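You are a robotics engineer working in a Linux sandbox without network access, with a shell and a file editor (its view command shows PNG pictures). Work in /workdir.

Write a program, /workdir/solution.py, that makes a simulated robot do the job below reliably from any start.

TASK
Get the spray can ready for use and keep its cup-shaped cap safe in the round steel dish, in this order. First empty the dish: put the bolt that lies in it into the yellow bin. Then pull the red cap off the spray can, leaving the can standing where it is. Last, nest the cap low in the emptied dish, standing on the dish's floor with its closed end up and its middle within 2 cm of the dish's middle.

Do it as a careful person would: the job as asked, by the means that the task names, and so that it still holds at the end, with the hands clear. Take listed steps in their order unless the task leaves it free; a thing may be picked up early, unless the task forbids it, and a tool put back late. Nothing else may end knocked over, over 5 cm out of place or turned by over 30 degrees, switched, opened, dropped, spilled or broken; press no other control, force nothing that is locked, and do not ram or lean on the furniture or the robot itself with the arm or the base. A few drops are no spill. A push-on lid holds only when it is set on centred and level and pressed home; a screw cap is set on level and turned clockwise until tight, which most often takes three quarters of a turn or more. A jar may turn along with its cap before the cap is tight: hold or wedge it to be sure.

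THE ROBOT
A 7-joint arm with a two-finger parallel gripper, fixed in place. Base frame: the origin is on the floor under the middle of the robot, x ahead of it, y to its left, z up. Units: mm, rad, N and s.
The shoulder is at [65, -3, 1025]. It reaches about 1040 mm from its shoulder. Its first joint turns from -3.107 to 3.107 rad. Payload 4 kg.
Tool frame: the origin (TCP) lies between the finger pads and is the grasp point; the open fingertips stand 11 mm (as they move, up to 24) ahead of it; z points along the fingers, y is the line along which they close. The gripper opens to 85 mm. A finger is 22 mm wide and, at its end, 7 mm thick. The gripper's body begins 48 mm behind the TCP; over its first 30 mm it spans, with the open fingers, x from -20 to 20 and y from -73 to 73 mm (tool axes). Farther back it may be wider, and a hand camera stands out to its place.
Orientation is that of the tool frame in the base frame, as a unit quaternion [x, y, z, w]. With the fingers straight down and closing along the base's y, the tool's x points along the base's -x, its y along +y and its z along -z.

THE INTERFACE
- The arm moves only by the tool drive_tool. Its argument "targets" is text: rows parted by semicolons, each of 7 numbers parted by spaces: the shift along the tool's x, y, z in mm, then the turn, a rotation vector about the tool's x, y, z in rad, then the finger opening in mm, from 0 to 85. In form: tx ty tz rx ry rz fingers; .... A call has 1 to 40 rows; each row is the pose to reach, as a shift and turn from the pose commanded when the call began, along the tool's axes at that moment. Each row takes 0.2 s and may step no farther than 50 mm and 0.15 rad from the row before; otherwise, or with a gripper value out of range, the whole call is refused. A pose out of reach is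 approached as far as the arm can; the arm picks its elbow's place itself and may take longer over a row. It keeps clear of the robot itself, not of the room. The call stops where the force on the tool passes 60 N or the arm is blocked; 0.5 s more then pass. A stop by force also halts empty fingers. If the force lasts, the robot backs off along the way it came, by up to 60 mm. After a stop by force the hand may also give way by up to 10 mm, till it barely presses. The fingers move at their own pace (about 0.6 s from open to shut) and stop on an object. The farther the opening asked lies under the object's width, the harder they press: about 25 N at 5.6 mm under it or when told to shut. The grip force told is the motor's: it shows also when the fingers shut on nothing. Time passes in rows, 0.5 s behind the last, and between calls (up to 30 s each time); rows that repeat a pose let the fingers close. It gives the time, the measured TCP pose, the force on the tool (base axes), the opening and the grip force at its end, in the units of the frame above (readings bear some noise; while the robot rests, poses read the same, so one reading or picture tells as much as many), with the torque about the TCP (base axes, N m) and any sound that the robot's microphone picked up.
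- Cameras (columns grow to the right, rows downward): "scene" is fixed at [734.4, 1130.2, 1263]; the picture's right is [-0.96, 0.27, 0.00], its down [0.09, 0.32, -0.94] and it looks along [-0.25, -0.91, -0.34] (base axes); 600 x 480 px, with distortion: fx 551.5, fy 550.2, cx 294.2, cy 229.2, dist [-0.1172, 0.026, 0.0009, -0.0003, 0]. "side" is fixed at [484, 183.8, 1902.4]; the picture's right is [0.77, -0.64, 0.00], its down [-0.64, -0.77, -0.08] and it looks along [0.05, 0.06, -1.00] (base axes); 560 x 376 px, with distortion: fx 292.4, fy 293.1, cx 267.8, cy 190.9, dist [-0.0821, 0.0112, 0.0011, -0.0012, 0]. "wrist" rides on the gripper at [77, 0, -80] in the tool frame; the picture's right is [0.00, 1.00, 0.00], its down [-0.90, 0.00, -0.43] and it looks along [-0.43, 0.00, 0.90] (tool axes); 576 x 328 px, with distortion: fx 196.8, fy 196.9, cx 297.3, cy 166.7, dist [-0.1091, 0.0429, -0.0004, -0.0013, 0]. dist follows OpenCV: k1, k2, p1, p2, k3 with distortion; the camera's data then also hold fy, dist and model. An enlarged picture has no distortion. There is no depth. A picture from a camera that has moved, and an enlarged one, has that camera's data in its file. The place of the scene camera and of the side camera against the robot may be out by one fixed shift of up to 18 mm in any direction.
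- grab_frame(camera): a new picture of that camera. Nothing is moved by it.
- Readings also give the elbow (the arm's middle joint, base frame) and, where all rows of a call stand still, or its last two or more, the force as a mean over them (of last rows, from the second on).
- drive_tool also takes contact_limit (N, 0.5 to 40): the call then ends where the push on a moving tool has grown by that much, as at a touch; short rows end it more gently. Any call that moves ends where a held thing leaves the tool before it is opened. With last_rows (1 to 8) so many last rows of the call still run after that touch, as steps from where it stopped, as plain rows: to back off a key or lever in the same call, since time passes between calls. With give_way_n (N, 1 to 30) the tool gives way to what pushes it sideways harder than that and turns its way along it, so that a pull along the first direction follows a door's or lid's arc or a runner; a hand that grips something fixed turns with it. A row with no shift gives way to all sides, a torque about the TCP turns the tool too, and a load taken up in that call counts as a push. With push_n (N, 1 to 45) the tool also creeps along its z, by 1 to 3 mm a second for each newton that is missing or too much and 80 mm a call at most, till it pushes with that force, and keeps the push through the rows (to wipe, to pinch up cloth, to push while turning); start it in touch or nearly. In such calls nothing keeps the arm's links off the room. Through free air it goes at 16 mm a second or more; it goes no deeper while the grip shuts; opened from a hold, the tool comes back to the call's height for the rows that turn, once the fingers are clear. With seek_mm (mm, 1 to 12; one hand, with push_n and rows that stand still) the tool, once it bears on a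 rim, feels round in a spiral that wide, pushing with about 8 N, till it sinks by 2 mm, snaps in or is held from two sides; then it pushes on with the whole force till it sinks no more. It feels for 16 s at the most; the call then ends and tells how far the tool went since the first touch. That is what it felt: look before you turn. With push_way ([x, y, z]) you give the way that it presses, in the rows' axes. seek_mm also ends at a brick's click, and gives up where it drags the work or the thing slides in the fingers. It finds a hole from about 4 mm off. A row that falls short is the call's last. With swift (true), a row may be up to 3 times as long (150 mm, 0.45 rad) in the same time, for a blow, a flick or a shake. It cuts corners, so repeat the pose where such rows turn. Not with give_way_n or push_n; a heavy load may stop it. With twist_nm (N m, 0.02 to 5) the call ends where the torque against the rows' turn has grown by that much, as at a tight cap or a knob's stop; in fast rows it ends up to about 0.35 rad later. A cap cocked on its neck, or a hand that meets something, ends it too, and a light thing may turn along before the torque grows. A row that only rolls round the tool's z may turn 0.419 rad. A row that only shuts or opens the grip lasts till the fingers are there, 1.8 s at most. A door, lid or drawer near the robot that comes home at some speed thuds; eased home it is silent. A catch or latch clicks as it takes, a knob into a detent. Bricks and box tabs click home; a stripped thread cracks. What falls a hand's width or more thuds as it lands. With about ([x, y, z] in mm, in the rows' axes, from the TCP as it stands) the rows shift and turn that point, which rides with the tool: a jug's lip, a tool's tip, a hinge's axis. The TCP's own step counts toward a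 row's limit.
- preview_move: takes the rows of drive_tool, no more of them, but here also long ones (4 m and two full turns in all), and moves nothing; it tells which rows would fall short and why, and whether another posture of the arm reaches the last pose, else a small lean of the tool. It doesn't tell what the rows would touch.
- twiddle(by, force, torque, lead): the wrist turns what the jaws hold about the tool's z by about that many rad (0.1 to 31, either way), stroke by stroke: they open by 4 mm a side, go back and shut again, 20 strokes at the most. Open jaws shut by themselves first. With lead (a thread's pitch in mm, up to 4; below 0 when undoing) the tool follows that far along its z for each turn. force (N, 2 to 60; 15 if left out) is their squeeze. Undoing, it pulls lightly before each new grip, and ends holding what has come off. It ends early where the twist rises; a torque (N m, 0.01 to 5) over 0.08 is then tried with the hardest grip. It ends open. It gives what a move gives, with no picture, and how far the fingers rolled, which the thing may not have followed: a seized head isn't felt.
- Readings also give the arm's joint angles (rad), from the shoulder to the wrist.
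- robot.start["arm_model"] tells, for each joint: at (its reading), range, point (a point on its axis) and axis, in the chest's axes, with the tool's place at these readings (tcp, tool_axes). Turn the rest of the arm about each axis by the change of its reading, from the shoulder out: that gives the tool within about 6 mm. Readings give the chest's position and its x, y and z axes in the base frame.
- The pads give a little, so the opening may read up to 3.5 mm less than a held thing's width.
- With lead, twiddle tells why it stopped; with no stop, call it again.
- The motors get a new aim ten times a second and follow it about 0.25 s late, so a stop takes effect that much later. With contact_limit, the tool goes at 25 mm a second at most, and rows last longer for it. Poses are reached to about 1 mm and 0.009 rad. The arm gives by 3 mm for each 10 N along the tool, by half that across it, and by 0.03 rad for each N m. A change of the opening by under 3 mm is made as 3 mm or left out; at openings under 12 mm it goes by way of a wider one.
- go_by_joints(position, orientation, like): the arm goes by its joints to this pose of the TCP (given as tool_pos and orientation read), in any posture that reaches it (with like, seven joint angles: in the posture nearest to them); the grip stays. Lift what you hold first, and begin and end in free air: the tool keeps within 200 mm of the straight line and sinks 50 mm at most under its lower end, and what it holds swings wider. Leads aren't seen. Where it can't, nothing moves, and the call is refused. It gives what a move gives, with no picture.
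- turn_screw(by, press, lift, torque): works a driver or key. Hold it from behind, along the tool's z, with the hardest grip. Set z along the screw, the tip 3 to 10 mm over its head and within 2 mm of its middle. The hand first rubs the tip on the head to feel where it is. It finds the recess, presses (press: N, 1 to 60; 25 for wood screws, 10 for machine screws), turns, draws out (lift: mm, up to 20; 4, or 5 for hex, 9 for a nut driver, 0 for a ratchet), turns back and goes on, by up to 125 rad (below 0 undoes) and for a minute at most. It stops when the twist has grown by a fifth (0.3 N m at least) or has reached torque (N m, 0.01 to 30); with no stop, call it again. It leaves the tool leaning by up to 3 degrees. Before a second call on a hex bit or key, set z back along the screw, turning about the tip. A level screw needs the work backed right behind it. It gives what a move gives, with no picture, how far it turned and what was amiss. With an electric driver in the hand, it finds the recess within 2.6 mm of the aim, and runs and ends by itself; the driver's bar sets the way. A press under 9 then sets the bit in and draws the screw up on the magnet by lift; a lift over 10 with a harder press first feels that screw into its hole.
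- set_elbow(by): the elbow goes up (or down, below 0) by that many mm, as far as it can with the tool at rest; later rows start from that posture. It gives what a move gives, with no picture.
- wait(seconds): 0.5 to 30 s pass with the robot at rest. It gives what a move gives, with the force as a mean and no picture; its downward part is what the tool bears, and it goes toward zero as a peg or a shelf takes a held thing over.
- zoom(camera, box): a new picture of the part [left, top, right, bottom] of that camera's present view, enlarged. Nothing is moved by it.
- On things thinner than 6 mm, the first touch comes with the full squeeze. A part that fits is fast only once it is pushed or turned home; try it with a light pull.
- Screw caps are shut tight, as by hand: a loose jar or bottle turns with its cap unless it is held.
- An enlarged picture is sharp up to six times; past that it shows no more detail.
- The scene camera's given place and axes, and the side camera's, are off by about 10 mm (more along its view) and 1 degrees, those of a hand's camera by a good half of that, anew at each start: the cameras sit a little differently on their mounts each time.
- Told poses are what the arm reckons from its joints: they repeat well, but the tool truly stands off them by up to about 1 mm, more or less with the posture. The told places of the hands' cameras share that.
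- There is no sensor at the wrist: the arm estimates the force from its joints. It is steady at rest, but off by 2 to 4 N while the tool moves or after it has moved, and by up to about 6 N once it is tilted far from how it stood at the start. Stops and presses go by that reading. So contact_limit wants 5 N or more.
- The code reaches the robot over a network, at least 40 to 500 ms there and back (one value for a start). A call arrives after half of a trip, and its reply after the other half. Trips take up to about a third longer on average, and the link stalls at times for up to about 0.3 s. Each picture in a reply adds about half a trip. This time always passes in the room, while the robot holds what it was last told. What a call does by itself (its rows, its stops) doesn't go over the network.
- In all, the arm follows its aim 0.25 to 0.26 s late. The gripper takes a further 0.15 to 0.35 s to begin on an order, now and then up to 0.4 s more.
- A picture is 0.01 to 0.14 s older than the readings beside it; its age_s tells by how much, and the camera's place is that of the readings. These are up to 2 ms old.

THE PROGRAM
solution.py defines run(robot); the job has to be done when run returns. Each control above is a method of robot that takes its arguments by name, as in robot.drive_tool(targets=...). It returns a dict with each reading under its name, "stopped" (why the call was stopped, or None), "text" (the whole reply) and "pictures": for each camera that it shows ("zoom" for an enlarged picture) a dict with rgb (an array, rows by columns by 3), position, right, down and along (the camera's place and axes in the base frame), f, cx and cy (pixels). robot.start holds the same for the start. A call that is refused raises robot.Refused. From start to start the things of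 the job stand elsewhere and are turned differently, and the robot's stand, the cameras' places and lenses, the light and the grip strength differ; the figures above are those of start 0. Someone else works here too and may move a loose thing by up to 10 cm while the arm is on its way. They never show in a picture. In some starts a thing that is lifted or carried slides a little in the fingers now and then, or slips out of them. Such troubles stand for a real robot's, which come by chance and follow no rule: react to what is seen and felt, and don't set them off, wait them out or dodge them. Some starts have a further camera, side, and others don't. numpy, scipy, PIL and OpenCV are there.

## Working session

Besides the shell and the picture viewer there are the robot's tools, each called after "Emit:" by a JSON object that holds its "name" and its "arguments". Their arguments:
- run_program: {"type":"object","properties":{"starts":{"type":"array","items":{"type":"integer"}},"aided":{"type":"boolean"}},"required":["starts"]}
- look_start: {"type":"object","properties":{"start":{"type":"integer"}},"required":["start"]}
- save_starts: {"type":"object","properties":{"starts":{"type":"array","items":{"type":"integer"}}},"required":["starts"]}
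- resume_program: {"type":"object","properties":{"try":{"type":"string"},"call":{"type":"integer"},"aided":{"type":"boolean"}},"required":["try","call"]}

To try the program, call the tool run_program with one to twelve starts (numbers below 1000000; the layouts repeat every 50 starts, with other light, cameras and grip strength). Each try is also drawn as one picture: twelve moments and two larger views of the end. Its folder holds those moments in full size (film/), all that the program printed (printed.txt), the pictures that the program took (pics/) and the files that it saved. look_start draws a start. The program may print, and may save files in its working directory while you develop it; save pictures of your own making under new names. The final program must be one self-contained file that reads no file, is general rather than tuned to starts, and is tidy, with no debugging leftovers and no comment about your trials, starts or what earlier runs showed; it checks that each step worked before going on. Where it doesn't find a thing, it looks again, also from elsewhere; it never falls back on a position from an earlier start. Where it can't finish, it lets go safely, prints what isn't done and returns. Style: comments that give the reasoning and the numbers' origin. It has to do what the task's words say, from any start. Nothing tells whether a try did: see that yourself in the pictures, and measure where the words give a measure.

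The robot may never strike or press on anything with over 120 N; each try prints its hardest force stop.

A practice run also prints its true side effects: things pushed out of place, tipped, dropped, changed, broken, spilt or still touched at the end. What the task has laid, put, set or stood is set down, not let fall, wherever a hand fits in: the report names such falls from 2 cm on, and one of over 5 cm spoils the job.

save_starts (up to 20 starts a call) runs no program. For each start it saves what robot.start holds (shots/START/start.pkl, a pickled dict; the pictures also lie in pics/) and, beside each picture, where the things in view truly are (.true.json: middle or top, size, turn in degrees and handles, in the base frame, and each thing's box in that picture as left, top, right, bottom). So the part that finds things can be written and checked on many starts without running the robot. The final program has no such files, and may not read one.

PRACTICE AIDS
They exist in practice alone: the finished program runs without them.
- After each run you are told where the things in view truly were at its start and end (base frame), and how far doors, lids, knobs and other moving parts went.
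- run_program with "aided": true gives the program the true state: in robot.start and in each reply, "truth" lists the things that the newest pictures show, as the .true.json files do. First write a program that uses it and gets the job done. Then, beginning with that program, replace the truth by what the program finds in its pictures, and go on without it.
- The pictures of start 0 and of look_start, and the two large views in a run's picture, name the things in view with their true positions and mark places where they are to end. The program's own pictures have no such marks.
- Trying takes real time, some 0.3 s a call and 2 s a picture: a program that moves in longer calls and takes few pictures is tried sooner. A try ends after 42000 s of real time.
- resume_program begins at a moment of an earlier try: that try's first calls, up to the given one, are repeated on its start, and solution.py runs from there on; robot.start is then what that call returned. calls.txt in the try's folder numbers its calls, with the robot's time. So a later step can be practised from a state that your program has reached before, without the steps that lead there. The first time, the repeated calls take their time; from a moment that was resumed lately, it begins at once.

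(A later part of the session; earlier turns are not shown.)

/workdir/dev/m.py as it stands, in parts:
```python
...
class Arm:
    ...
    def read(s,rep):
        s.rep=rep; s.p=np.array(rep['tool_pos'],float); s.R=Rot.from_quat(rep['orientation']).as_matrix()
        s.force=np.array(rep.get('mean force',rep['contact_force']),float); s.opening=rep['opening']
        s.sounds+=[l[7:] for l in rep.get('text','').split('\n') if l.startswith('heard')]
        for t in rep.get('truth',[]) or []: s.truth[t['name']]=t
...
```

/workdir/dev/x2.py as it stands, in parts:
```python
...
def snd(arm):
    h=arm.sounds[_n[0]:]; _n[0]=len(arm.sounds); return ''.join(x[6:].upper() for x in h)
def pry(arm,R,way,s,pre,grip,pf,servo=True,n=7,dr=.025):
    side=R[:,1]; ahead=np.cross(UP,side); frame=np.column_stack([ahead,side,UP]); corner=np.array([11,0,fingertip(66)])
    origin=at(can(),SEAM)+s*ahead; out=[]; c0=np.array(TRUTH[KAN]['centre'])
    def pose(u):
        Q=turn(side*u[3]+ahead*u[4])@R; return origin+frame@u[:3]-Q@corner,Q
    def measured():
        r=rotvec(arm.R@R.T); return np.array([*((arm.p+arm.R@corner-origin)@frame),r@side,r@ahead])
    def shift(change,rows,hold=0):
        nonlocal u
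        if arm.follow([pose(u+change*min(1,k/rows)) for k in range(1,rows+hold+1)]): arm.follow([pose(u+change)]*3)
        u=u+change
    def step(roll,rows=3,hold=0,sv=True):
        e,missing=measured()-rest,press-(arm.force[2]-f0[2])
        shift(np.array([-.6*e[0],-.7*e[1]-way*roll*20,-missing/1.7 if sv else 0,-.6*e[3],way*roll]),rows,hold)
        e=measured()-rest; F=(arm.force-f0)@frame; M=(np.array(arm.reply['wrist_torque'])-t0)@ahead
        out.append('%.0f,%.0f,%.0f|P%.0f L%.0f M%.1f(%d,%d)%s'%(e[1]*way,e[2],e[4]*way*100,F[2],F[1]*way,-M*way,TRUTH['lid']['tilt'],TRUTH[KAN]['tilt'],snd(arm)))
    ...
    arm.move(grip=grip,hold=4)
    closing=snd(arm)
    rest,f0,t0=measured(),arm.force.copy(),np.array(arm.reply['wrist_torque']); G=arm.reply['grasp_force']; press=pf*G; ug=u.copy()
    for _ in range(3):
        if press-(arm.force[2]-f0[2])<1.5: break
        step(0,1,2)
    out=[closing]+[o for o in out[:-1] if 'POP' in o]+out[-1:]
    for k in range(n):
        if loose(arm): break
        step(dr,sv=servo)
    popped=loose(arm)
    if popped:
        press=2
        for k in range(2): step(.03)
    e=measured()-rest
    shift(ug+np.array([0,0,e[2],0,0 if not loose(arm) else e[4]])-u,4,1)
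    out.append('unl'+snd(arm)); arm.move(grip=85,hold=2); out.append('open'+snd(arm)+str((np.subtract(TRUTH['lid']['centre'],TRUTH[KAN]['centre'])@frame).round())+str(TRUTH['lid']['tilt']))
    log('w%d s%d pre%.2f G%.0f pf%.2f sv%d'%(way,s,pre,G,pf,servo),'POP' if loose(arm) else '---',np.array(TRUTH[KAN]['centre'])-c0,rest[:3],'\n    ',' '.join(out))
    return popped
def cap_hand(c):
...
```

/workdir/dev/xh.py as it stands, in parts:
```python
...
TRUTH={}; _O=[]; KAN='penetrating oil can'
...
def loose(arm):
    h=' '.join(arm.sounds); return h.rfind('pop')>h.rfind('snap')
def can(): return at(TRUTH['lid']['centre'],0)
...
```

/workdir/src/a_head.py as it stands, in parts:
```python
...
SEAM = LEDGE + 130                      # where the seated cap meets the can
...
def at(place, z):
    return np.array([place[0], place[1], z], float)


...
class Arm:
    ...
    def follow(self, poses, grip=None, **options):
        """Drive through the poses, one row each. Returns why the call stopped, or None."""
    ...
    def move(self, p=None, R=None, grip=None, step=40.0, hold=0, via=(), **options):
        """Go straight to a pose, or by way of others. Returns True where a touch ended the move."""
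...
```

Emit:
{"name": "run_program", "arguments": {"starts": [22,26,29,23,2,3], "aided": true}}

```text
start 22: the program ran to its end; ended at 31 s after 13 calls; force stops 0; side effects: none; picture: runs/047_start22/film.png
truly, at the start (base frame, mm): bolt middle [585.0, 250.0, 803.0], turned -90.0 degrees; parts bin middle [551.0, -226.0, 842.0], turned 62.0 degrees; penetrating oil can middle [610.0, 418.0, 861.0], turned -14.0 degrees; lid middle [610.0, 418.0, 933.0], turned -14.0 degrees; parts dish top [585.0, 250.0, 794.0], turned -90.0 degrees
truly, at the end (base frame, mm): bolt middle [585.0, 250.0, 803.0], turned -90.0 degrees; parts bin middle [551.0, -226.0, 842.0], turned 62.0 degrees; penetrating oil can middle [610.0, 422.0, 861.0], turned -15.0 degrees; lid middle [610.0, 422.0, 934.0], turned -8.0 degrees; parts dish top [585.0, 250.0, 794.0], turned -90.0 degrees; steel parts dish middle [585.0, 250.0, 801.0], turned -90.0 degrees

start 26: the program ran to its end; ended at 26 s after 14 calls; force stops 0; side effects: none; picture: runs/047_start26/film.png
truly, at the start (base frame, mm): bolt middle [585.0, 250.0, 803.0], turned -90.0 degrees; parts bin middle [609.0, -110.0, 842.0], turned 165.0 degrees; penetrating oil can middle [579.0, 586.0, 861.0], turned -57.0 degrees; lid middle [579.0, 586.0, 933.0], turned -57.0 degrees; parts dish top [585.0, 250.0, 794.0], turned -90.0 degrees
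truly, at the end (base frame, mm): bolt middle [585.0, 250.0, 803.0], turned -90.0 degrees; parts bin middle [609.0, -110.0, 842.0], turned 165.0 degrees; penetrating oil can middle [578.0, 590.0, 861.0], turned -57.0 degrees; lid middle [578.0, 590.0, 934.0], turned -51.0 degrees; parts dish top [585.0, 250.0, 794.0], turned -90.0 degrees; steel parts dish middle [585.0, 250.0, 801.0], turned -90.0 degrees; nipple tray middle [605.0, 970.0, 788.0], turned -90.0 degrees

start 29: the program ran to its end; ended at 32 s after 14 calls; force stops 0; side effects: none; picture: runs/047_start29/film.png
truly, at the start (base frame, mm): bolt middle [535.0, 200.0, 803.0], turned -90.0 degrees; parts bin middle [506.0, -230.0, 842.0], turned -139.0 degrees; penetrating oil can middle [636.0, 519.0, 861.0], turned -83.0 degrees; lid middle [636.0, 519.0, 933.0], turned -83.0 degrees; parts dish top [535.0, 200.0, 794.0], turned -90.0 degrees; steel parts dish middle [535.0, 200.0, 801.0], turned -90.0 degrees
truly, at the end (base frame, mm): bolt middle [535.0, 200.0, 803.0], turned -90.0 degrees; parts bin middle [506.0, -230.0, 842.0], turned -139.0 degrees; penetrating oil can middle [633.0, 521.0, 861.0], turned -83.0 degrees; lid middle [633.0, 521.0, 934.0], turned -66.0 degrees; parts dish top [535.0, 200.0, 794.0], turned -90.0 degrees; steel parts dish middle [535.0, 200.0, 801.0], turned -90.0 degrees; large brown leaf middle [1021.0, 522.0, 782.0], turned -90.0 degrees; nipple tray middle [555.0, 920.0, 788.0], turned -90.0 degrees; printed hang tag middle [987.0, 716.0, 780.0], turned -90.0 degrees

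start 23: the program ran to its end; ended at 39 s after 14 calls; force stops 0; side effects: none; picture: runs/047_start23/film.png
truly, at the start (base frame, mm): bolt middle [485.0, 250.0, 803.0], turned -90.0 degrees; parts bin middle [480.0, -113.0, 842.0], turned -158.0 degrees; penetrating oil can middle [414.0, 502.0, 861.0], turned -77.0 degrees; lid middle [414.0, 502.0, 933.0], turned -77.0 degrees; parts dish top [485.0, 250.0, 794.0], turned -90.0 degrees; steel parts dish middle [485.0, 250.0, 801.0], turned -90.0 degrees
truly, at the end (base frame, mm): bolt middle [485.0, 250.0, 803.0], turned -90.0 degrees; parts bin middle [480.0, -113.0, 842.0], turned -158.0 degrees; penetrating oil can middle [439.0, 531.0, 861.0], turned -104.0 degrees; lid middle [438.0, 531.0, 934.0], turned -25.0 degrees; parts dish top [485.0, 250.0, 794.0], turned -90.0 degrees; steel parts dish middle [485.0, 250.0, 801.0], turned -90.0 degrees

start 2: the program ran to its end; ended at 25 s after 15 calls; force stops 0; side effects: none; picture: runs/047_start2/film.png
truly, at the start (base frame, mm): bolt middle [585.0, 200.0, 803.0], turned -90.0 degrees; parts bin middle [621.0, -24.0, 842.0], turned -179.0 degrees; penetrating oil can middle [604.0, 631.0, 861.0], turned -163.0 degrees; lid middle [604.0, 631.0, 933.0], turned -163.0 degrees; parts dish top [585.0, 200.0, 794.0], turned -90.0 degrees
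truly, at the end (base frame, mm): bolt middle [585.0, 200.0, 803.0], turned -90.0 degrees; parts bin middle [621.0, -24.0, 842.0], turned -179.0 degrees; penetrating oil can middle [606.0, 633.0, 861.0], turned -165.0 degrees; lid middle [606.0, 633.0, 933.0], turned -162.0 degrees; parts dish top [585.0, 200.0, 794.0], turned -90.0 degrees; nipple tray middle [605.0, 920.0, 788.0], turned -90.0 degrees; steel parts dish middle [585.0, 200.0, 801.0], turned -90.0 degrees

start 3: the program ran to its end; ended at 49 s after 28 calls; force stops 0; side effects: lubricant can was pushed out of place; picture: runs/047_start3/film.png
truly, at the start (base frame, mm): bolt middle [535.0, 150.0, 803.0], turned -90.0 degrees; parts bin middle [500.0, -91.0, 842.0], turned 98.0 degrees; penetrating oil can middle [511.0, 511.0, 861.0], turned 131.0 degrees; lid middle [511.0, 511.0, 933.0], turned 131.0 degrees; parts dish top [535.0, 150.0, 794.0], turned -90.0 degrees; steel parts dish middle [535.0, 150.0, 801.0], turned -90.0 degrees
truly, at the end (base frame, mm): bolt middle [535.0, 150.0, 803.0], turned -90.0 degrees; parts bin middle [500.0, -91.0, 842.0], turned 98.0 degrees; penetrating oil can middle [558.0, 506.0, 861.0], turned 178.0 degrees; lid middle [558.0, 506.0, 934.0], turned -132.0 degrees; parts dish top [535.0, 150.0, 794.0], turned -90.0 degrees; steel parts dish middle [535.0, 150.0, 801.0], turned -90.0 degrees; nipple tray middle [555.0, 870.0, 788.0], turned -90.0 degrees
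```

```bash
cd /workdir && cat > dev/last.sh <<'E'
#!/bin/bash
cd /workdir; r=$(ls runs | tail -1 | cut -c1-3); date
for d in runs/${r}_start*; do echo -n "${d#runs/*_start}: "; cut -c1-${1:-260} $d/out.txt | head -${2:-8}; done
E
chmod +x dev/last.sh; dev/last.sh
```

```text
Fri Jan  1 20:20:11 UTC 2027
2: w1 s1 pre0.10 G39 pf0.35 sv1 --- [2. 2. 0.] [0.  0.1 0.4] 
      0,0,-0|P12 L1 M-0.1(0,0) 1,0,1|P12 L1 M0.5(1,1) -0,-0,3|P13 L2 M0.2(1,0) POP 1,0,5|P7 L3 M0.5(2,1) SNAP -1,1,9|P6 L1 M0.6(4,3) unl open[ 0. -0. 72.]0
22: w1 s1 pre0.10 G29 pf0.35 sv1 POP [0. 4. 0.] [-0.2  0.9  0.7] 
      0,-0,-0|P9 L0 M0.3(0,0) -0,-1,2|P11 L2 M0.1(1,0) POP -2,-0,5|P4 L0 M0.1(3,0) -2,1,8|P4 L-2 M0.3(4,0) unl open[ 0.  0. 73.]0
23: w1 s1 pre0.10 G21 pf0.35 sv1 POP [25. 29.  0.] [-0.2  0.2  0.7] 
      -0,-0,-0|P8 L1 M-0.0(0,0) 1,0,1|P9 L1 M0.5(0,0) -2,-4,5|P2 L-0 M-0.0(0,0) POP -1,-4,8|P1 L-1 M0.1(1,1) -1,-5,11|P0 L1 M-0.2(0,0) unl open[-1. -1. 73.]0
26: w1 s1 pre0.10 G41 pf0.35 sv1 POP [-1.  4.  0.] [ 0.1 -0.   0.8] 
      1,0,0|P13 L1 M0.5(0,0) 1,-1,2|P14 L1 M0.7(1,0) POP -0,-1,4|P7 L0 M0.8(1,0) -3,1,9|P7 L-0 M0.2(2,0) unl open[ 0.  0. 73.]0
29: w1 s1 pre0.10 G31 pf0.35 sv1 POP [-3.  2.  0.] [-0.3  0.6 -0.2] 
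      0,0,-0|P10 L1 M0.1(1,1) 1,-0,1|P10 L1 M0.5(1,1) 1,0,3|P10 L1 M0.8(1,1) POP -1,0,6|P6 L1 M0.6(3,2) -2,1,10|P4 L-0 M0.5(5,3) unl open[ 0.  0. 73.]0
3: w1 s1 pre0.10 G43 pf0.35 sv1 --- [45. -3.  0.] [ 0.2 -1.5  0.7] 
      -1,0,1|P14 L-1 M0.1(1,1) -1,1,3|P15 L-1 M0.4(2,2) -1,2,4|P16 L-1 M0.5(3,3) 1,-12,7|P-0 L-1 M-0.0(0,0) 0,-21,10|P-1 L-0 M0.1(0,0) -1,-29,12|P1 L-0 M0.2(0,0) -1,-38,15|P-1 L-1 M0.0(0,0) -0,-47,17|P-1 L0 M-0.0(0,0) unl open[ 0.  0. 72.]0
w-1 s1 pre0.10 G42 pf0.35 sv1 POP [ 2. -2.  0.] [ 0.  -0.4  0.3] 
      POP 0,0,0|P14 L1 M-0.2(1,1) 1,-0,1|P6 L2 M0.5(1,0) 0,1,5|P5 L1 M0.5(2,1) unl open[ 0.  0. 73.]0
```

```bash
cd /workdir && python - <<'E'
s=open('dev/x2.py').read()
s=s.replace("        if loose(arm): break\n        step(dr,sv=servo)\n","        if loose(arm) or arm.opening<62 or (measured()-rest)[2]<-6: break\n        step(dr,sv=servo)\n")
s=s.replace("""    if popped:
        press=2
        for k in range(2): step(.03)
""","")
s=s.replace("""    shift(ug+np.array([0,0,e[2],0,0 if not loose(arm) else e[4]])-u,4,1)
""","""    if popped: arm.follow([arm.aim]*2,85); u=measured()
    else: shift(ug+np.array([0,0,e[2],0,0])-u,4,1)
""")
s=s.replace("arm.move(grip=85,hold=2); out.append('open'","arm.move(*pose(ug),grip=85,hold=2); out.append('open'")
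s=s.replace(",rest[:3],'\\n    ',",",")
open('dev/x2.py','w').write(s)
E
./xp dev/x2.py "TRIALS=[(1,5,.1,0,.35),(-1,5,.1,0,.35),(1,3,.1,0,.35)]"
```

```text
(no output)
```

Emit:
{"name": "run_program", "arguments": {"starts": [22,26,29,23,2,3,5,0], "aided": true}}

```text
start 22: the program ran to its end; ended at 27 s after 11 calls; force stops 0; side effects: none; picture: runs/048_start22/film.png
truly, at the start (base frame, mm): bolt middle [585.0, 250.0, 803.0], turned -90.0 degrees; parts bin middle [551.0, -226.0, 842.0], turned 62.0 degrees; penetrating oil can middle [610.0, 418.0, 861.0], turned -14.0 degrees; lid middle [610.0, 418.0, 933.0], turned -14.0 degrees; parts dish top [585.0, 250.0, 794.0], turned -90.0 degrees
truly, at the end (base frame, mm): bolt middle [585.0, 250.0, 803.0], turned -90.0 degrees; parts bin middle [551.0, -226.0, 842.0], turned 62.0 degrees; penetrating oil can middle [609.0, 420.0, 861.0], turned -14.0 degrees; lid middle [609.0, 420.0, 932.0], turned -13.0 degrees; parts dish top [585.0, 250.0, 794.0], turned -90.0 degrees; steel parts dish middle [585.0, 250.0, 801.0], turned -90.0 degrees

start 26: the program ran to its end; ended at 27 s after 12 calls; force stops 0; side effects: none; picture: runs/048_start26/film.png
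truly, at the start (base frame, mm): bolt middle [585.0, 250.0, 803.0], turned -90.0 degrees; parts bin middle [609.0, -110.0, 842.0], turned 165.0 degrees; penetrating oil can middle [579.0, 586.0, 861.0], turned -57.0 degrees; lid middle [579.0, 586.0, 933.0], turned -57.0 degrees; parts dish top [585.0, 250.0, 794.0], turned -90.0 degrees
truly, at the end (base frame, mm): bolt middle [585.0, 250.0, 803.0], turned -90.0 degrees; parts bin middle [609.0, -110.0, 842.0], turned 165.0 degrees; penetrating oil can middle [578.0, 587.0, 861.0], turned -58.0 degrees; lid middle [578.0, 588.0, 932.0], turned -59.0 degrees; parts dish top [585.0, 250.0, 794.0], turned -90.0 degrees; steel parts dish middle [585.0, 250.0, 801.0], turned -90.0 degrees; nipple tray middle [605.0, 970.0, 788.0], turned -90.0 degrees

start 29: the program ran to its end; ended at 30 s after 13 calls; force stops 0; side effects: none; picture: runs/048_start29/film.png
truly, at the start (base frame, mm): bolt middle [535.0, 200.0, 803.0], turned -90.0 degrees; parts bin middle [506.0, -230.0, 842.0], turned -139.0 degrees; penetrating oil can middle [636.0, 519.0, 861.0], turned -83.0 degrees; lid middle [636.0, 519.0, 933.0], turned -83.0 degrees; parts dish top [535.0, 200.0, 794.0], turned -90.0 degrees; steel parts dish middle [535.0, 200.0, 801.0], turned -90.0 degrees
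truly, at the end (base frame, mm): bolt middle [535.0, 200.0, 803.0], turned -90.0 degrees; parts bin middle [506.0, -230.0, 842.0], turned -139.0 degrees; penetrating oil can middle [636.0, 520.0, 861.0], turned -84.0 degrees; lid middle [636.0, 520.0, 932.0], turned -84.0 degrees; parts dish top [535.0, 200.0, 794.0], turned -90.0 degrees; steel parts dish middle [535.0, 200.0, 801.0], turned -90.0 degrees; large brown leaf middle [1021.0, 522.0, 782.0], turned -90.0 degrees; nipple tray middle [555.0, 920.0, 788.0], turned -90.0 degrees; printed hang tag middle [987.0, 716.0, 780.0], turned -90.0 degrees

start 23: the program ran to its end; ended at 34 s after 12 calls; force stops 0; side effects: none; picture: runs/048_start23/film.png
truly, at the start (base frame, mm): bolt middle [485.0, 250.0, 803.0], turned -90.0 degrees; parts bin middle [480.0, -113.0, 842.0], turned -158.0 degrees; penetrating oil can middle [414.0, 502.0, 861.0], turned -77.0 degrees; lid middle [414.0, 502.0, 933.0], turned -77.0 degrees; parts dish top [485.0, 250.0, 794.0], turned -90.0 degrees; steel parts dish middle [485.0, 250.0, 801.0], turned -90.0 degrees
truly, at the end (base frame, mm): bolt middle [485.0, 250.0, 803.0], turned -90.0 degrees; parts bin middle [480.0, -113.0, 842.0], turned -158.0 degrees; penetrating oil can middle [413.0, 504.0, 861.0], turned -77.0 degrees; lid middle [413.0, 504.0, 932.0], turned -77.0 degrees; parts dish top [485.0, 250.0, 794.0], turned -90.0 degrees; steel parts dish middle [485.0, 250.0, 801.0], turned -90.0 degrees

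start 2: the program ran to its end; ended at 27 s after 13 calls; force stops 0; side effects: none; picture: runs/048_start2/film.png
truly, at the start (base frame, mm): bolt middle [585.0, 200.0, 803.0], turned -90.0 degrees; parts bin middle [621.0, -24.0, 842.0], turned -179.0 degrees; penetrating oil can middle [604.0, 631.0, 861.0], turned -163.0 degrees; lid middle [604.0, 631.0, 933.0], turned -163.0 degrees; parts dish top [585.0, 200.0, 794.0], turned -90.0 degrees
truly, at the end (base frame, mm): bolt middle [585.0, 200.0, 803.0], turned -90.0 degrees; parts bin middle [621.0, -24.0, 842.0], turned -179.0 degrees; penetrating oil can middle [604.0, 633.0, 861.0], turned -164.0 degrees; lid middle [604.0, 632.0, 932.0], turned -161.0 degrees; parts dish top [585.0, 200.0, 794.0], turned -90.0 degrees; nipple tray middle [605.0, 920.0, 788.0], turned -90.0 degrees; steel parts dish middle [585.0, 200.0, 801.0], turned -90.0 degrees

start 3: the program ran to its end; ended at 27 s after 13 calls; force stops 0; side effects: none; picture: runs/048_start3/film.png
truly, at the start (base frame, mm): bolt middle [535.0, 150.0, 803.0], turned -90.0 degrees; parts bin middle [500.0, -91.0, 842.0], turned 98.0 degrees; penetrating oil can middle [511.0, 511.0, 861.0], turned 131.0 degrees; lid middle [511.0, 511.0, 933.0], turned 131.0 degrees; parts dish top [535.0, 150.0, 794.0], turned -90.0 degrees; steel parts dish middle [535.0, 150.0, 801.0], turned -90.0 degrees
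truly, at the end (base frame, mm): bolt middle [535.0, 150.0, 803.0], turned -90.0 degrees; parts bin middle [500.0, -91.0, 842.0], turned 98.0 degrees; penetrating oil can middle [513.0, 512.0, 861.0], turned 128.0 degrees; lid middle [513.0, 512.0, 932.0], turned 135.0 degrees; parts dish top [535.0, 150.0, 794.0], turned -90.0 degrees; steel parts dish middle [535.0, 150.0, 801.0], turned -90.0 degrees; nipple tray middle [555.0, 870.0, 788.0], turned -90.0 degrees

start 5: the program ran to its end; ended at 34 s after 13 calls; force stops 0; side effects: none; picture: runs/048_start5/film.png
truly, at the start (base frame, mm): bolt middle [485.0, 200.0, 803.0], turned -90.0 degrees; parts bin middle [450.0, -66.0, 842.0], turned -141.0 degrees; penetrating oil can middle [426.0, 566.0, 861.0], turned -36.0 degrees; lid middle [426.0, 566.0, 933.0], turned -36.0 degrees; parts dish top [485.0, 200.0, 794.0], turned -90.0 degrees
truly, at the end (base frame, mm): bolt middle [485.0, 200.0, 803.0], turned -90.0 degrees; parts bin middle [450.0, -66.0, 842.0], turned -141.0 degrees; penetrating oil can middle [426.0, 566.0, 861.0], turned -36.0 degrees; lid middle [426.0, 566.0, 932.0], turned -31.0 degrees; parts dish top [485.0, 200.0, 794.0], turned -90.0 degrees; steel parts dish middle [485.0, 200.0, 801.0], turned -90.0 degrees; nipple tray middle [505.0, 920.0, 788.0], turned -90.0 degrees

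start 0: the program ran to its end; ended at 50 s after 28 calls; force stops 0; side effects: none; picture: runs/048_start0/film.png
truly, at the start (base frame, mm): bolt middle [585.0, 250.0, 803.0], turned -90.0 degrees; parts bin middle [567.0, 26.0, 842.0], turned 123.0 degrees; penetrating oil can middle [620.0, 684.0, 861.0], turned -120.0 degrees; lid middle [620.0, 684.0, 933.0], turned -120.0 degrees; parts dish top [585.0, 250.0, 794.0], turned -90.0 degrees
truly, at the end (base frame, mm): bolt middle [585.0, 250.0, 803.0], turned -90.0 degrees; parts bin middle [567.0, 26.0, 842.0], turned 123.0 degrees; penetrating oil can middle [625.0, 682.0, 861.0], turned -121.0 degrees; lid middle [625.0, 682.0, 932.0], turned -119.0 degrees; parts dish top [585.0, 250.0, 794.0], turned -90.0 degrees; nipple tray middle [605.0, 970.0, 788.0], turned -90.0 degrees; steel parts dish middle [585.0, 250.0, 801.0], turned -90.0 degrees
```

```bash
cd /workdir && dev/last.sh 290
```

```text
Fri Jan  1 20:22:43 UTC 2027
0: w1 s5 pre0.10 G25 pf0.35 sv1 --- [ 1. -1.  0.]  0,-0,-0|P8 L-1 M0.2(0,0) 2,0,1|P8 L1 M0.4(1,1) 2,0,2|P8 L2 M0.6(2,1) 0,0,5|P10 L3 M0.4(3,2) -0,1,7|P10 L3 M0.5(4,4) 2,1,9|P9 L3 M0.9(6,5) -3,2,13|P10 L3 M0.5(7,6) -0,2,15|P10 L3 M0.6(9,8) unl open[ 0.  2. 72.]1
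w-1 s5 pre0.10 G25 pf0.35 sv1 --- [ 4. -1.  0.]  0,-0,-0|P5 L-1 M0.1(1,0) 2,0,1|P8 L1 M0.5(1,1) -1,-1,4|P9 L1 M0.5(1,0) POP unl SNAP open[ 0. -0. 71.]0
2: w1 s5 pre0.10 G39 pf0.35 sv1 --- [0. 2. 0.]  0,-0,-0|P11 L0 M0.2(0,0) 1,0,1|P13 L1 M0.6(1,1) 2,0,2|P12 L3 M0.7(2,1) POP unl SNAP open[-1.  1. 71.]0
22: w1 s5 pre0.10 G28 pf0.35 sv1 --- [-1.  2.  0.]  1,-0,-0|P9 L1 M0.3(0,0) 1,-0,1|P11 L3 M0.5(1,0) POP unl SNAP open[ 0.  0. 71.]0
23: w1 s5 pre0.10 G21 pf0.35 sv1 --- [-1.  2.  0.]  -0,-0,0|P6 L0 M0.1(0,0) 2,1,1|P10 L1 M0.6(1,1) 1,0,3|P7 L3 M0.5(2,1) POP unl SNAP open[ 0.  0. 71.]0
26: w1 s5 pre0.10 G41 pf0.35 sv1 --- [-1.  1.  0.]  0,-0,-0|P13 L2 M0.3(1,1) 1,-1,1|P14 L2 M0.8(0,0) POP unl SNAP open[ 1. -1. 71.]0
29: w1 s5 pre0.10 G31 pf0.35 sv1 --- [0. 1. 0.]  0,0,-0|P10 L2 M-0.1(0,0) 1,1,1|P11 L2 M0.5(1,1) 1,0,3|P11 L2 M0.8(1,1) POP unl SNAP open[ 0.  0. 71.]0
3: w1 s5 pre0.10 G43 pf0.35 sv1 --- [2. 1. 0.]  -0,0,-0|P14 L-0 M0.3(1,1) 1,0,1|P13 L1 M0.6(1,1) 3,1,2|P16 L3 M1.1(2,2) 3,0,4|P15 L6 M1.4(2,2) POP unl SNAP open[ 0.  0. 71.]0
5: w1 s5 pre0.10 G32 pf0.35 sv1 --- [0. 0. 0.]  -0,-0,-0|P10 L1 M0.3(0,0) 2,0,1|P11 L1 M0.7(1,1) 3,1,2|P12 L2 M1.1(2,2) POP unl SNAP open[ 0.  0. 71.]0
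```

```bash
cd /workdir && python - <<'E'
s=open('dev/x2.py').read()
s=s.replace("""    popped=loose(arm)
""","""    popped=loose(arm)
    if popped:
        e=measured()-rest
        shift(np.array([0,-.7*e[1],33*LEV*.8,0,way*LEV]),4,1); e=measured()-rest
        out.append('lev%.0f,%.0f,%.0f P%.0f(%d,%d)%s'%(e[1]*way,e[2],e[4]*way*100,arm.force[2]-f0[2],TRUTH['lid']['tilt'],TRUTH[KAN]['tilt'],snd(arm)))
""")
s=s.replace("""    if popped: arm.follow([arm.aim]*2,85); u=measured()
""","""    if popped: shift(measured()+[0,0,.5,0,0]-u,3,1); out.append('P%.0f(%d,%d)'%(arm.force[2]-f0[2],TRUTH['lid']['tilt'],TRUTH[KAN]['tilt'])+snd(arm)); arm.follow([arm.aim]*2,85)
""")
s=s.replace("n=7","n=4")
open('dev/x2.py','w').write(s)
E
./xp dev/x2.py "LEV=.09;TRIALS=[(1,4,.1,0,.4),(-1,4,.1,0,.4),(1,3,.1,0,.4)]"
```

```text
(no output)
```

Emit:
{"name": "run_program", "arguments": {"starts": [22,26,29,23,2,3,5,0], "aided": true}}

```text
start 22: the program ran to its end; ended at 30 s after 13 calls; force stops 0; side effects: none; picture: runs/049_start22/film.png
truly, at the start (base frame, mm): bolt middle [585.0, 250.0, 803.0], turned -90.0 degrees; parts bin middle [551.0, -226.0, 842.0], turned 62.0 degrees; penetrating oil can middle [610.0, 418.0, 861.0], turned -14.0 degrees; lid middle [610.0, 418.0, 933.0], turned -14.0 degrees; parts dish top [585.0, 250.0, 794.0], turned -90.0 degrees
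truly, at the end (base frame, mm): bolt middle [585.0, 250.0, 803.0], turned -90.0 degrees; parts bin middle [551.0, -226.0, 842.0], turned 62.0 degrees; penetrating oil can middle [611.0, 424.0, 861.0], turned -17.0 degrees; lid middle [611.0, 424.0, 934.0], turned 5.0 degrees; parts dish top [585.0, 250.0, 794.0], turned -90.0 degrees; steel parts dish middle [585.0, 250.0, 801.0], turned -90.0 degrees

start 26: the program ran to its end; ended at 30 s after 14 calls; force stops 0; side effects: none; picture: runs/049_start26/film.png
truly, at the start (base frame, mm): bolt middle [585.0, 250.0, 803.0], turned -90.0 degrees; parts bin middle [609.0, -110.0, 842.0], turned 165.0 degrees; penetrating oil can middle [579.0, 586.0, 861.0], turned -57.0 degrees; lid middle [579.0, 586.0, 933.0], turned -57.0 degrees; parts dish top [585.0, 250.0, 794.0], turned -90.0 degrees
truly, at the end (base frame, mm): bolt middle [585.0, 250.0, 803.0], turned -90.0 degrees; parts bin middle [609.0, -110.0, 842.0], turned 165.0 degrees; penetrating oil can middle [579.0, 588.0, 861.0], turned -56.0 degrees; lid middle [588.0, 574.0, 933.0], turned -50.0 degrees; parts dish top [585.0, 250.0, 794.0], turned -90.0 degrees; steel parts dish middle [585.0, 250.0, 801.0], turned -90.0 degrees; nipple tray middle [605.0, 970.0, 788.0], turned -90.0 degrees

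start 29: the program ran to its end; ended at 33 s after 15 calls; force stops 0; side effects: none; picture: runs/049_start29/film.png
truly, at the start (base frame, mm): bolt middle [535.0, 200.0, 803.0], turned -90.0 degrees; parts bin middle [506.0, -230.0, 842.0], turned -139.0 degrees; penetrating oil can middle [636.0, 519.0, 861.0], turned -83.0 degrees; lid middle [636.0, 519.0, 933.0], turned -83.0 degrees; parts dish top [535.0, 200.0, 794.0], turned -90.0 degrees; steel parts dish middle [535.0, 200.0, 801.0], turned -90.0 degrees
truly, at the end (base frame, mm): bolt middle [535.0, 200.0, 803.0], turned -90.0 degrees; parts bin middle [506.0, -230.0, 842.0], turned -139.0 degrees; penetrating oil can middle [633.0, 525.0, 861.0], turned -84.0 degrees; lid middle [634.0, 524.0, 934.0], turned -73.0 degrees; parts dish top [535.0, 200.0, 794.0], turned -90.0 degrees; steel parts dish middle [535.0, 200.0, 801.0], turned -90.0 degrees; large brown leaf middle [1021.0, 522.0, 782.0], turned -90.0 degrees; nipple tray middle [555.0, 920.0, 788.0], turned -90.0 degrees; printed hang tag middle [987.0, 716.0, 780.0], turned -90.0 degrees

start 23: the program ran to its end; ended at 37 s after 14 calls; force stops 0; side effects: none; picture: runs/049_start23/film.png
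truly, at the start (base frame, mm): bolt middle [485.0, 250.0, 803.0], turned -90.0 degrees; parts bin middle [480.0, -113.0, 842.0], turned -158.0 degrees; penetrating oil can middle [414.0, 502.0, 861.0], turned -77.0 degrees; lid middle [414.0, 502.0, 933.0], turned -77.0 degrees; parts dish top [485.0, 250.0, 794.0], turned -90.0 degrees; steel parts dish middle [485.0, 250.0, 801.0], turned -90.0 degrees
truly, at the end (base frame, mm): bolt middle [485.0, 250.0, 803.0], turned -90.0 degrees; parts bin middle [480.0, -113.0, 842.0], turned -158.0 degrees; penetrating oil can middle [409.0, 509.0, 861.0], turned -76.0 degrees; lid middle [429.0, 505.0, 932.0], turned -70.0 degrees; parts dish top [485.0, 250.0, 794.0], turned -90.0 degrees; steel parts dish middle [485.0, 250.0, 801.0], turned -90.0 degrees

start 2: the program ran to its end; ended at 33 s after 17 calls; force stops 0; side effects: none; picture: runs/049_start2/film.png
truly, at the start (base frame, mm): bolt middle [585.0, 200.0, 803.0], turned -90.0 degrees; parts bin middle [621.0, -24.0, 842.0], turned -179.0 degrees; penetrating oil can middle [604.0, 631.0, 861.0], turned -163.0 degrees; lid middle [604.0, 631.0, 933.0], turned -163.0 degrees; parts dish top [585.0, 200.0, 794.0], turned -90.0 degrees
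truly, at the end (base frame, mm): bolt middle [585.0, 200.0, 803.0], turned -90.0 degrees; parts bin middle [621.0, -24.0, 842.0], turned -179.0 degrees; penetrating oil can middle [599.0, 638.0, 861.0], turned -166.0 degrees; lid middle [599.0, 638.0, 934.0], turned -149.0 degrees; parts dish top [585.0, 200.0, 794.0], turned -90.0 degrees; nipple tray middle [605.0, 920.0, 788.0], turned -90.0 degrees; steel parts dish middle [585.0, 200.0, 801.0], turned -90.0 degrees

start 3: the program ran to its end; ended at 33 s after 16 calls; force stops 0; side effects: lubricant can was pushed out of place; picture: runs/049_start3/film.png
truly, at the start (base frame, mm): bolt middle [535.0, 150.0, 803.0], turned -90.0 degrees; parts bin middle [500.0, -91.0, 842.0], turned 98.0 degrees; penetrating oil can middle [511.0, 511.0, 861.0], turned 131.0 degrees; lid middle [511.0, 511.0, 933.0], turned 131.0 degrees; parts dish top [535.0, 150.0, 794.0], turned -90.0 degrees; steel parts dish middle [535.0, 150.0, 801.0], turned -90.0 degrees
truly, at the end (base frame, mm): bolt middle [535.0, 150.0, 803.0], turned -90.0 degrees; parts bin middle [500.0, -91.0, 842.0], turned 98.0 degrees; penetrating oil can middle [557.0, 649.0, 861.0], turned -112.0 degrees; lid middle [569.0, 632.0, 932.0], turned -177.0 degrees; parts dish top [535.0, 150.0, 794.0], turned -90.0 degrees; steel parts dish middle [535.0, 150.0, 801.0], turned -90.0 degrees; nipple tray middle [555.0, 870.0, 788.0], turned -90.0 degrees

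start 5: the program ran to its end; ended at 32 s after 14 calls; force stops 0; side effects: none; picture: runs/049_start5/film.png
truly, at the start (base frame, mm): bolt middle [485.0, 200.0, 803.0], turned -90.0 degrees; parts bin middle [450.0, -66.0, 842.0], turned -141.0 degrees; penetrating oil can middle [426.0, 566.0, 861.0], turned -36.0 degrees; lid middle [426.0, 566.0, 933.0], turned -36.0 degrees; parts dish top [485.0, 200.0, 794.0], turned -90.0 degrees
truly, at the end (base frame, mm): bolt middle [485.0, 200.0, 803.0], turned -90.0 degrees; parts bin middle [450.0, -66.0, 842.0], turned -141.0 degrees; penetrating oil can middle [424.0, 569.0, 861.0], turned -36.0 degrees; lid middle [444.0, 571.0, 932.0], turned -74.0 degrees; parts dish top [485.0, 200.0, 794.0], turned -90.0 degrees; steel parts dish middle [485.0, 200.0, 801.0], turned -90.0 degrees; nipple tray middle [505.0, 920.0, 788.0], turned -90.0 degrees

start 0: the program ran to its end; ended at 31 s after 15 calls; force stops 0; side effects: none; picture: runs/049_start0/film.png
truly, at the start (base frame, mm): bolt middle [585.0, 250.0, 803.0], turned -90.0 degrees; parts bin middle [567.0, 26.0, 842.0], turned 123.0 degrees; penetrating oil can middle [620.0, 684.0, 861.0], turned -120.0 degrees; lid middle [620.0, 684.0, 933.0], turned -120.0 degrees; parts dish top [585.0, 250.0, 794.0], turned -90.0 degrees
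truly, at the end (base frame, mm): bolt middle [585.0, 250.0, 803.0], turned -90.0 degrees; parts bin middle [567.0, 26.0, 842.0], turned 123.0 degrees; penetrating oil can middle [616.0, 691.0, 861.0], turned -121.0 degrees; lid middle [634.0, 699.0, 932.0], turned -96.0 degrees; parts dish top [585.0, 250.0, 794.0], turned -90.0 degrees; nipple tray middle [605.0, 970.0, 788.0], turned -90.0 degrees; steel parts dish middle [585.0, 250.0, 801.0], turned -90.0 degrees
```

```bash
cd /workdir && dev/last.sh 290
```

```text
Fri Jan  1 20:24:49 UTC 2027
0: w1 s4 pre0.10 G25 pf0.40 sv1 POP [-4.  7.  0.]  0,-1,-1|P8 L1 M0.1(0,0) 2,0,1|P8 L1 M0.7(1,1) 1,-1,2|P8 L2 M0.7(1,0) POP lev2,0,11 P8(5,4) P-2(5,4) unl open[18.  9. 71.]29
2: w1 s4 pre0.10 G39 pf0.40 sv1 POP [-5.  7.  0.]  0,0,-0|P14 L0 M-0.0(0,0) 1,0,1|P14 L0 M-0.1(1,1) 2,0,2|P12 L1 M0.4(2,1) POP lev2,3,11 P15(6,1) P0(6,1) unl open[ 0. -0. 73.]0
22: w1 s4 pre0.10 G28 pf0.40 sv1 POP [1. 6. 0.]  0,-0,-0|P10 L1 M0.3(0,0) 0,-1,1|P12 L1 M0.4(1,0) POP lev-1,1,10 P9(5,0) P-1(4,1) unl open[ 0.  0. 73.]0
23: w1 s4 pre0.10 G21 pf0.40 sv1 POP [-5.  7.  0.]  0,0,-0|P8 L1 M0.1(0,0) 1,0,1|P10 L1 M0.6(0,0) 0,-1,3|P8 L3 M0.5(1,0) POP lev0,0,12 P5(5,3) P-0(5,3) unl open[13. 15. 71.]29
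26: w1 s4 pre0.10 G41 pf0.40 sv1 POP [0. 2. 0.]  1,0,-0|P15 L2 M0.3(1,1) 1,-0,1|P15 L2 M0.7(1,0) POP lev1,-1,9 P11(3,1) P0(3,1) unl open[-1. 17. 72.]21
29: w1 s4 pre0.10 G31 pf0.40 sv1 POP [-3.  6.  0.]  -0,0,-0|P12 L1 M0.1(0,0) 1,0,1|P12 L1 M0.8(1,1) 1,-0,3|P12 L1 M0.9(1,1) POP lev2,1,11 P10(4,3) P-0(4,3) unl open[ 0.  1. 73.]0
3: w1 s4 pre0.10 G43 pf0.40 sv1 POP [ 46. 138.   0.]  0,0,-0|P16 L1 M0.3(1,1) 1,0,1|P16 L2 M0.8(1,1) -0,-1,3|P17 L2 M0.9(1,0) POP lev-1,-13,14 P-2(29,0) P-2(29,0) unl open[ 1. 21. 71.]29
5: w1 s4 pre0.10 G32 pf0.40 sv1 POP [-2.  3.  0.]  0,0,-0|P12 L-1 M0.2(0,0) 2,1,1|P12 L1 M0.6(1,1) 3,0,3|P13 L2 M1.0(2,1) POP lev1,1,11 P10(5,4) P-2(5,4) unl open[17. 11. 71.]29
```

```bash
cd /workdir && python - <<'E'
s=open('dev/x2.py').read()
s=s.replace("origin=at(can(),SEAM)+s*ahead;","origin=at(can(),SEAM-BELOW+s*R[2,0]/-R[2,2]+33*pre)+s*ahead;")
s=s.replace("arm.follow([arm.aim]*2,85)\n","arm.move(grip=72,hold=2); out.append('(%d,%d)'%(TRUTH['lid']['tilt'],TRUTH[KAN]['tilt'])); arm.move(*pose(np.zeros(5)),hold=1)\n")
s=s.replace("arm.move(*pose(ug),grip=85,hold=2)","arm.move(grip=85,hold=2)")
open('dev/x2.py','w').write(s)
E
./xp dev/x2.py "LEV=.07;BELOW=3;TRIALS=[(1,8,.08,57,.45),(-1,8,.08,57,.45),(1,6,.1,55,.45)]"
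```

```text
(no output)
```

Emit:
{"name": "run_program", "arguments": {"starts": [22,26,29,23,2,3,5,0], "aided": true}}

```text
start 22: the program ran to its end; ended at 29 s after 14 calls; force stops 0; side effects: none; picture: runs/050_start22/film.png
truly, at the start (base frame, mm): bolt middle [585.0, 250.0, 803.0], turned -90.0 degrees; parts bin middle [551.0, -226.0, 842.0], turned 62.0 degrees; penetrating oil can middle [610.0, 418.0, 861.0], turned -14.0 degrees; lid middle [610.0, 418.0, 933.0], turned -14.0 degrees; parts dish top [585.0, 250.0, 794.0], turned -90.0 degrees
truly, at the end (base frame, mm): bolt middle [585.0, 250.0, 803.0], turned -90.0 degrees; parts bin middle [551.0, -226.0, 842.0], turned 62.0 degrees; penetrating oil can middle [610.0, 422.0, 861.0], turned -15.0 degrees; lid middle [610.0, 422.0, 934.0], turned -14.0 degrees; parts dish top [585.0, 250.0, 794.0], turned -90.0 degrees; steel parts dish middle [585.0, 250.0, 801.0], turned -90.0 degrees

start 26: the program ran to its end; ended at 28 s after 15 calls; force stops 0; side effects: none; picture: runs/050_start26/film.png
truly, at the start (base frame, mm): bolt middle [585.0, 250.0, 803.0], turned -90.0 degrees; parts bin middle [609.0, -110.0, 842.0], turned 165.0 degrees; penetrating oil can middle [579.0, 586.0, 861.0], turned -57.0 degrees; lid middle [579.0, 586.0, 933.0], turned -57.0 degrees; parts dish top [585.0, 250.0, 794.0], turned -90.0 degrees
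truly, at the end (base frame, mm): bolt middle [585.0, 250.0, 803.0], turned -90.0 degrees; parts bin middle [609.0, -110.0, 842.0], turned 165.0 degrees; penetrating oil can middle [577.0, 591.0, 861.0], turned -59.0 degrees; lid middle [577.0, 591.0, 933.0], turned -59.0 degrees; parts dish top [585.0, 250.0, 794.0], turned -90.0 degrees; steel parts dish middle [585.0, 250.0, 801.0], turned -90.0 degrees; nipple tray middle [605.0, 970.0, 788.0], turned -90.0 degrees

start 29: the program ran to its end; ended at 31 s after 15 calls; force stops 0; side effects: none; picture: runs/050_start29/film.png
truly, at the start (base frame, mm): bolt middle [535.0, 200.0, 803.0], turned -90.0 degrees; parts bin middle [506.0, -230.0, 842.0], turned -139.0 degrees; penetrating oil can middle [636.0, 519.0, 861.0], turned -83.0 degrees; lid middle [636.0, 519.0, 933.0], turned -83.0 degrees; parts dish top [535.0, 200.0, 794.0], turned -90.0 degrees; steel parts dish middle [535.0, 200.0, 801.0], turned -90.0 degrees
truly, at the end (base frame, mm): bolt middle [535.0, 200.0, 803.0], turned -90.0 degrees; parts bin middle [506.0, -230.0, 842.0], turned -139.0 degrees; penetrating oil can middle [635.0, 527.0, 861.0], turned -86.0 degrees; lid middle [640.0, 524.0, 934.0], turned -74.0 degrees; parts dish top [535.0, 200.0, 794.0], turned -90.0 degrees; steel parts dish middle [535.0, 200.0, 801.0], turned -90.0 degrees; large brown leaf middle [1021.0, 522.0, 782.0], turned -90.0 degrees; nipple tray middle [555.0, 920.0, 788.0], turned -90.0 degrees; printed hang tag middle [987.0, 716.0, 780.0], turned -90.0 degrees

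start 23: the program ran to its end; ended at 35 s after 15 calls; force stops 0; side effects: none; picture: runs/050_start23/film.png
truly, at the start (base frame, mm): bolt middle [485.0, 250.0, 803.0], turned -90.0 degrees; parts bin middle [480.0, -113.0, 842.0], turned -158.0 degrees; penetrating oil can middle [414.0, 502.0, 861.0], turned -77.0 degrees; lid middle [414.0, 502.0, 933.0], turned -77.0 degrees; parts dish top [485.0, 250.0, 794.0], turned -90.0 degrees; steel parts dish middle [485.0, 250.0, 801.0], turned -90.0 degrees
truly, at the end (base frame, mm): bolt middle [485.0, 250.0, 803.0], turned -90.0 degrees; parts bin middle [480.0, -113.0, 842.0], turned -158.0 degrees; penetrating oil can middle [413.0, 504.0, 861.0], turned -78.0 degrees; lid middle [413.0, 504.0, 934.0], turned -75.0 degrees; parts dish top [485.0, 250.0, 794.0], turned -90.0 degrees; steel parts dish middle [485.0, 250.0, 801.0], turned -90.0 degrees

start 2: the program ran to its end; ended at 27 s after 16 calls; force stops 0; side effects: none; picture: runs/050_start2/film.png
truly, at the start (base frame, mm): bolt middle [585.0, 200.0, 803.0], turned -90.0 degrees; parts bin middle [621.0, -24.0, 842.0], turned -179.0 degrees; penetrating oil can middle [604.0, 631.0, 861.0], turned -163.0 degrees; lid middle [604.0, 631.0, 933.0], turned -163.0 degrees; parts dish top [585.0, 200.0, 794.0], turned -90.0 degrees
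truly, at the end (base frame, mm): bolt middle [585.0, 200.0, 803.0], turned -90.0 degrees; parts bin middle [621.0, -24.0, 842.0], turned -179.0 degrees; penetrating oil can middle [601.0, 638.0, 861.0], turned -165.0 degrees; lid middle [601.0, 639.0, 934.0], turned -150.0 degrees; parts dish top [585.0, 200.0, 794.0], turned -90.0 degrees; nipple tray middle [605.0, 920.0, 788.0], turned -90.0 degrees; steel parts dish middle [585.0, 200.0, 801.0], turned -90.0 degrees

start 3: the program ran to its end; ended at 36 s after 17 calls; force stops 0; side effects: none; picture: runs/050_start3/film.png
truly, at the start (base frame, mm): bolt middle [535.0, 150.0, 803.0], turned -90.0 degrees; parts bin middle [500.0, -91.0, 842.0], turned 98.0 degrees; penetrating oil can middle [511.0, 511.0, 861.0], turned 131.0 degrees; lid middle [511.0, 511.0, 933.0], turned 131.0 degrees; parts dish top [535.0, 150.0, 794.0], turned -90.0 degrees; steel parts dish middle [535.0, 150.0, 801.0], turned -90.0 degrees
truly, at the end (base frame, mm): bolt middle [535.0, 150.0, 803.0], turned -90.0 degrees; parts bin middle [500.0, -91.0, 842.0], turned 98.0 degrees; penetrating oil can middle [511.0, 516.0, 861.0], turned 126.0 degrees; lid middle [508.0, 510.0, 934.0], turned 132.0 degrees; parts dish top [535.0, 150.0, 794.0], turned -90.0 degrees; steel parts dish middle [535.0, 150.0, 801.0], turned -90.0 degrees; nipple tray middle [555.0, 870.0, 788.0], turned -90.0 degrees

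start 5: the program ran to its end; ended at 37 s after 14 calls; force stops 0; side effects: none; picture: runs/050_start5/film.png
truly, at the start (base frame, mm): bolt middle [485.0, 200.0, 803.0], turned -90.0 degrees; parts bin middle [450.0, -66.0, 842.0], turned -141.0 degrees; penetrating oil can middle [426.0, 566.0, 861.0], turned -36.0 degrees; lid middle [426.0, 566.0, 933.0], turned -36.0 degrees; parts dish top [485.0, 200.0, 794.0], turned -90.0 degrees
truly, at the end (base frame, mm): bolt middle [485.0, 200.0, 803.0], turned -90.0 degrees; parts bin middle [450.0, -66.0, 842.0], turned -141.0 degrees; penetrating oil can middle [425.0, 569.0, 861.0], turned -38.0 degrees; lid middle [426.0, 569.0, 934.0], turned -35.0 degrees; parts dish top [485.0, 200.0, 794.0], turned -90.0 degrees; steel parts dish middle [485.0, 200.0, 801.0], turned -90.0 degrees; nipple tray middle [505.0, 920.0, 788.0], turned -90.0 degrees

start 0: the program ran to its end; ended at 30 s after 15 calls; force stops 0; side effects: none; picture: runs/050_start0/film.png
truly, at the start (base frame, mm): bolt middle [585.0, 250.0, 803.0], turned -90.0 degrees; parts bin middle [567.0, 26.0, 842.0], turned 123.0 degrees; penetrating oil can middle [620.0, 684.0, 861.0], turned -120.0 degrees; lid middle [620.0, 684.0, 933.0], turned -120.0 degrees; parts dish top [585.0, 250.0, 794.0], turned -90.0 degrees
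truly, at the end (base frame, mm): bolt middle [585.0, 250.0, 803.0], turned -90.0 degrees; parts bin middle [567.0, 26.0, 842.0], turned 123.0 degrees; penetrating oil can middle [616.0, 689.0, 861.0], turned -123.0 degrees; lid middle [615.0, 676.0, 934.0], turned -116.0 degrees; parts dish top [585.0, 250.0, 794.0], turned -90.0 degrees; nipple tray middle [605.0, 970.0, 788.0], turned -90.0 degrees; steel parts dish middle [585.0, 250.0, 801.0], turned -90.0 degrees
```

```bash
cd /workdir && dev/last.sh 290
```

```text
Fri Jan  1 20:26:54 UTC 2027
0: w1 s8 pre0.08 G22 pf0.45 sv1 POP [-4.  5.  0.]  1,-0,-1|P8 L2 M0.2(0,0) 1,-0,0|P8 L3 M0.4(1,0) POP lev-0,2,8 P7(6,0) P-2(5,1) (18,0) unl open[-11.   7.  73.]16
2: w1 s8 pre0.08 G31 pf0.45 sv1 POP [-3.  7.  0.]  1,-0,-0|P12 L2 M0.2(0,0) 2,-0,0|P12 L3 M0.6(1,1) -0,-1,4|P13 L3 M0.4(2,0) POP lev-1,1,10 P13(5,0) P-1(5,1) (3,1) unl open[ 1. -1. 73.]0
22: w1 s8 pre0.08 G24 pf0.45 sv1 POP [0. 4. 0.]  0,-0,-1|P10 L0 M0.4(0,0) 0,-2,2|P8 L1 M0.0(3,0) POP lev-0,-1,9 P8(8,0) P0(8,0) (1,0) unl open[ 0.  0. 73.]0
23: w1 s8 pre0.08 G19 pf0.45 sv1 POP [-1.  2.  0.]  0,-0,-0|P9 L1 M0.2(0,0) 2,0,1|P10 L0 M0.8(1,1) 1,-1,4|P7 L1 M0.6(2,0) POP lev-1,1,11 P7(5,0) P1(5,0) (0,0) unl open[ 0.  0. 73.]0
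26: w1 s8 pre0.08 G35 pf0.45 sv1 --- [-2.  5.  0.]  0,0,-1|P14 L0 M0.6(1,1) -0,-1,1|P14 L1 M0.7(1,0) POP lev4,-0,6 P12(3,2) SNAP P0(3,3) (3,3) unl open[ 0.  0. 72.]0
29: w1 s8 pre0.08 G28 pf0.45 sv1 POP [-1.  8.  0.]  0,0,-1|P12 L1 M0.2(0,0) -0,-1,2|P11 L2 M0.3(1,0) POP lev-0,1,9 P11(5,0) P-1(5,2) (5,0) unl open[ 3.  5. 73.]5
3: w1 s8 pre0.08 G34 pf0.45 sv1 POP [0. 5. 0.]  0,0,-0|P15 L1 M0.4(0,0) 2,0,1|P17 L2 M0.6(1,1) 3,1,2|P18 L5 M1.2(2,2) -1,1,6|P15 L5 M0.5(4,0) POP lev-1,3,13 P13(8,0) P1(8,0) (6,1) unl open[-6.  4. 73.]6
5: w1 s8 pre0.08 G27 pf0.45 sv1 POP [-1.  3.  0.]  0,0,0|P12 L-0 M0.4(0,0) 0,-0,2|P11 L-0 M0.5(1,0) POP lev1,2,8 P11(5,1) P-2(5,1) (1,0) unl open[ 1.  1. 73.]0
```

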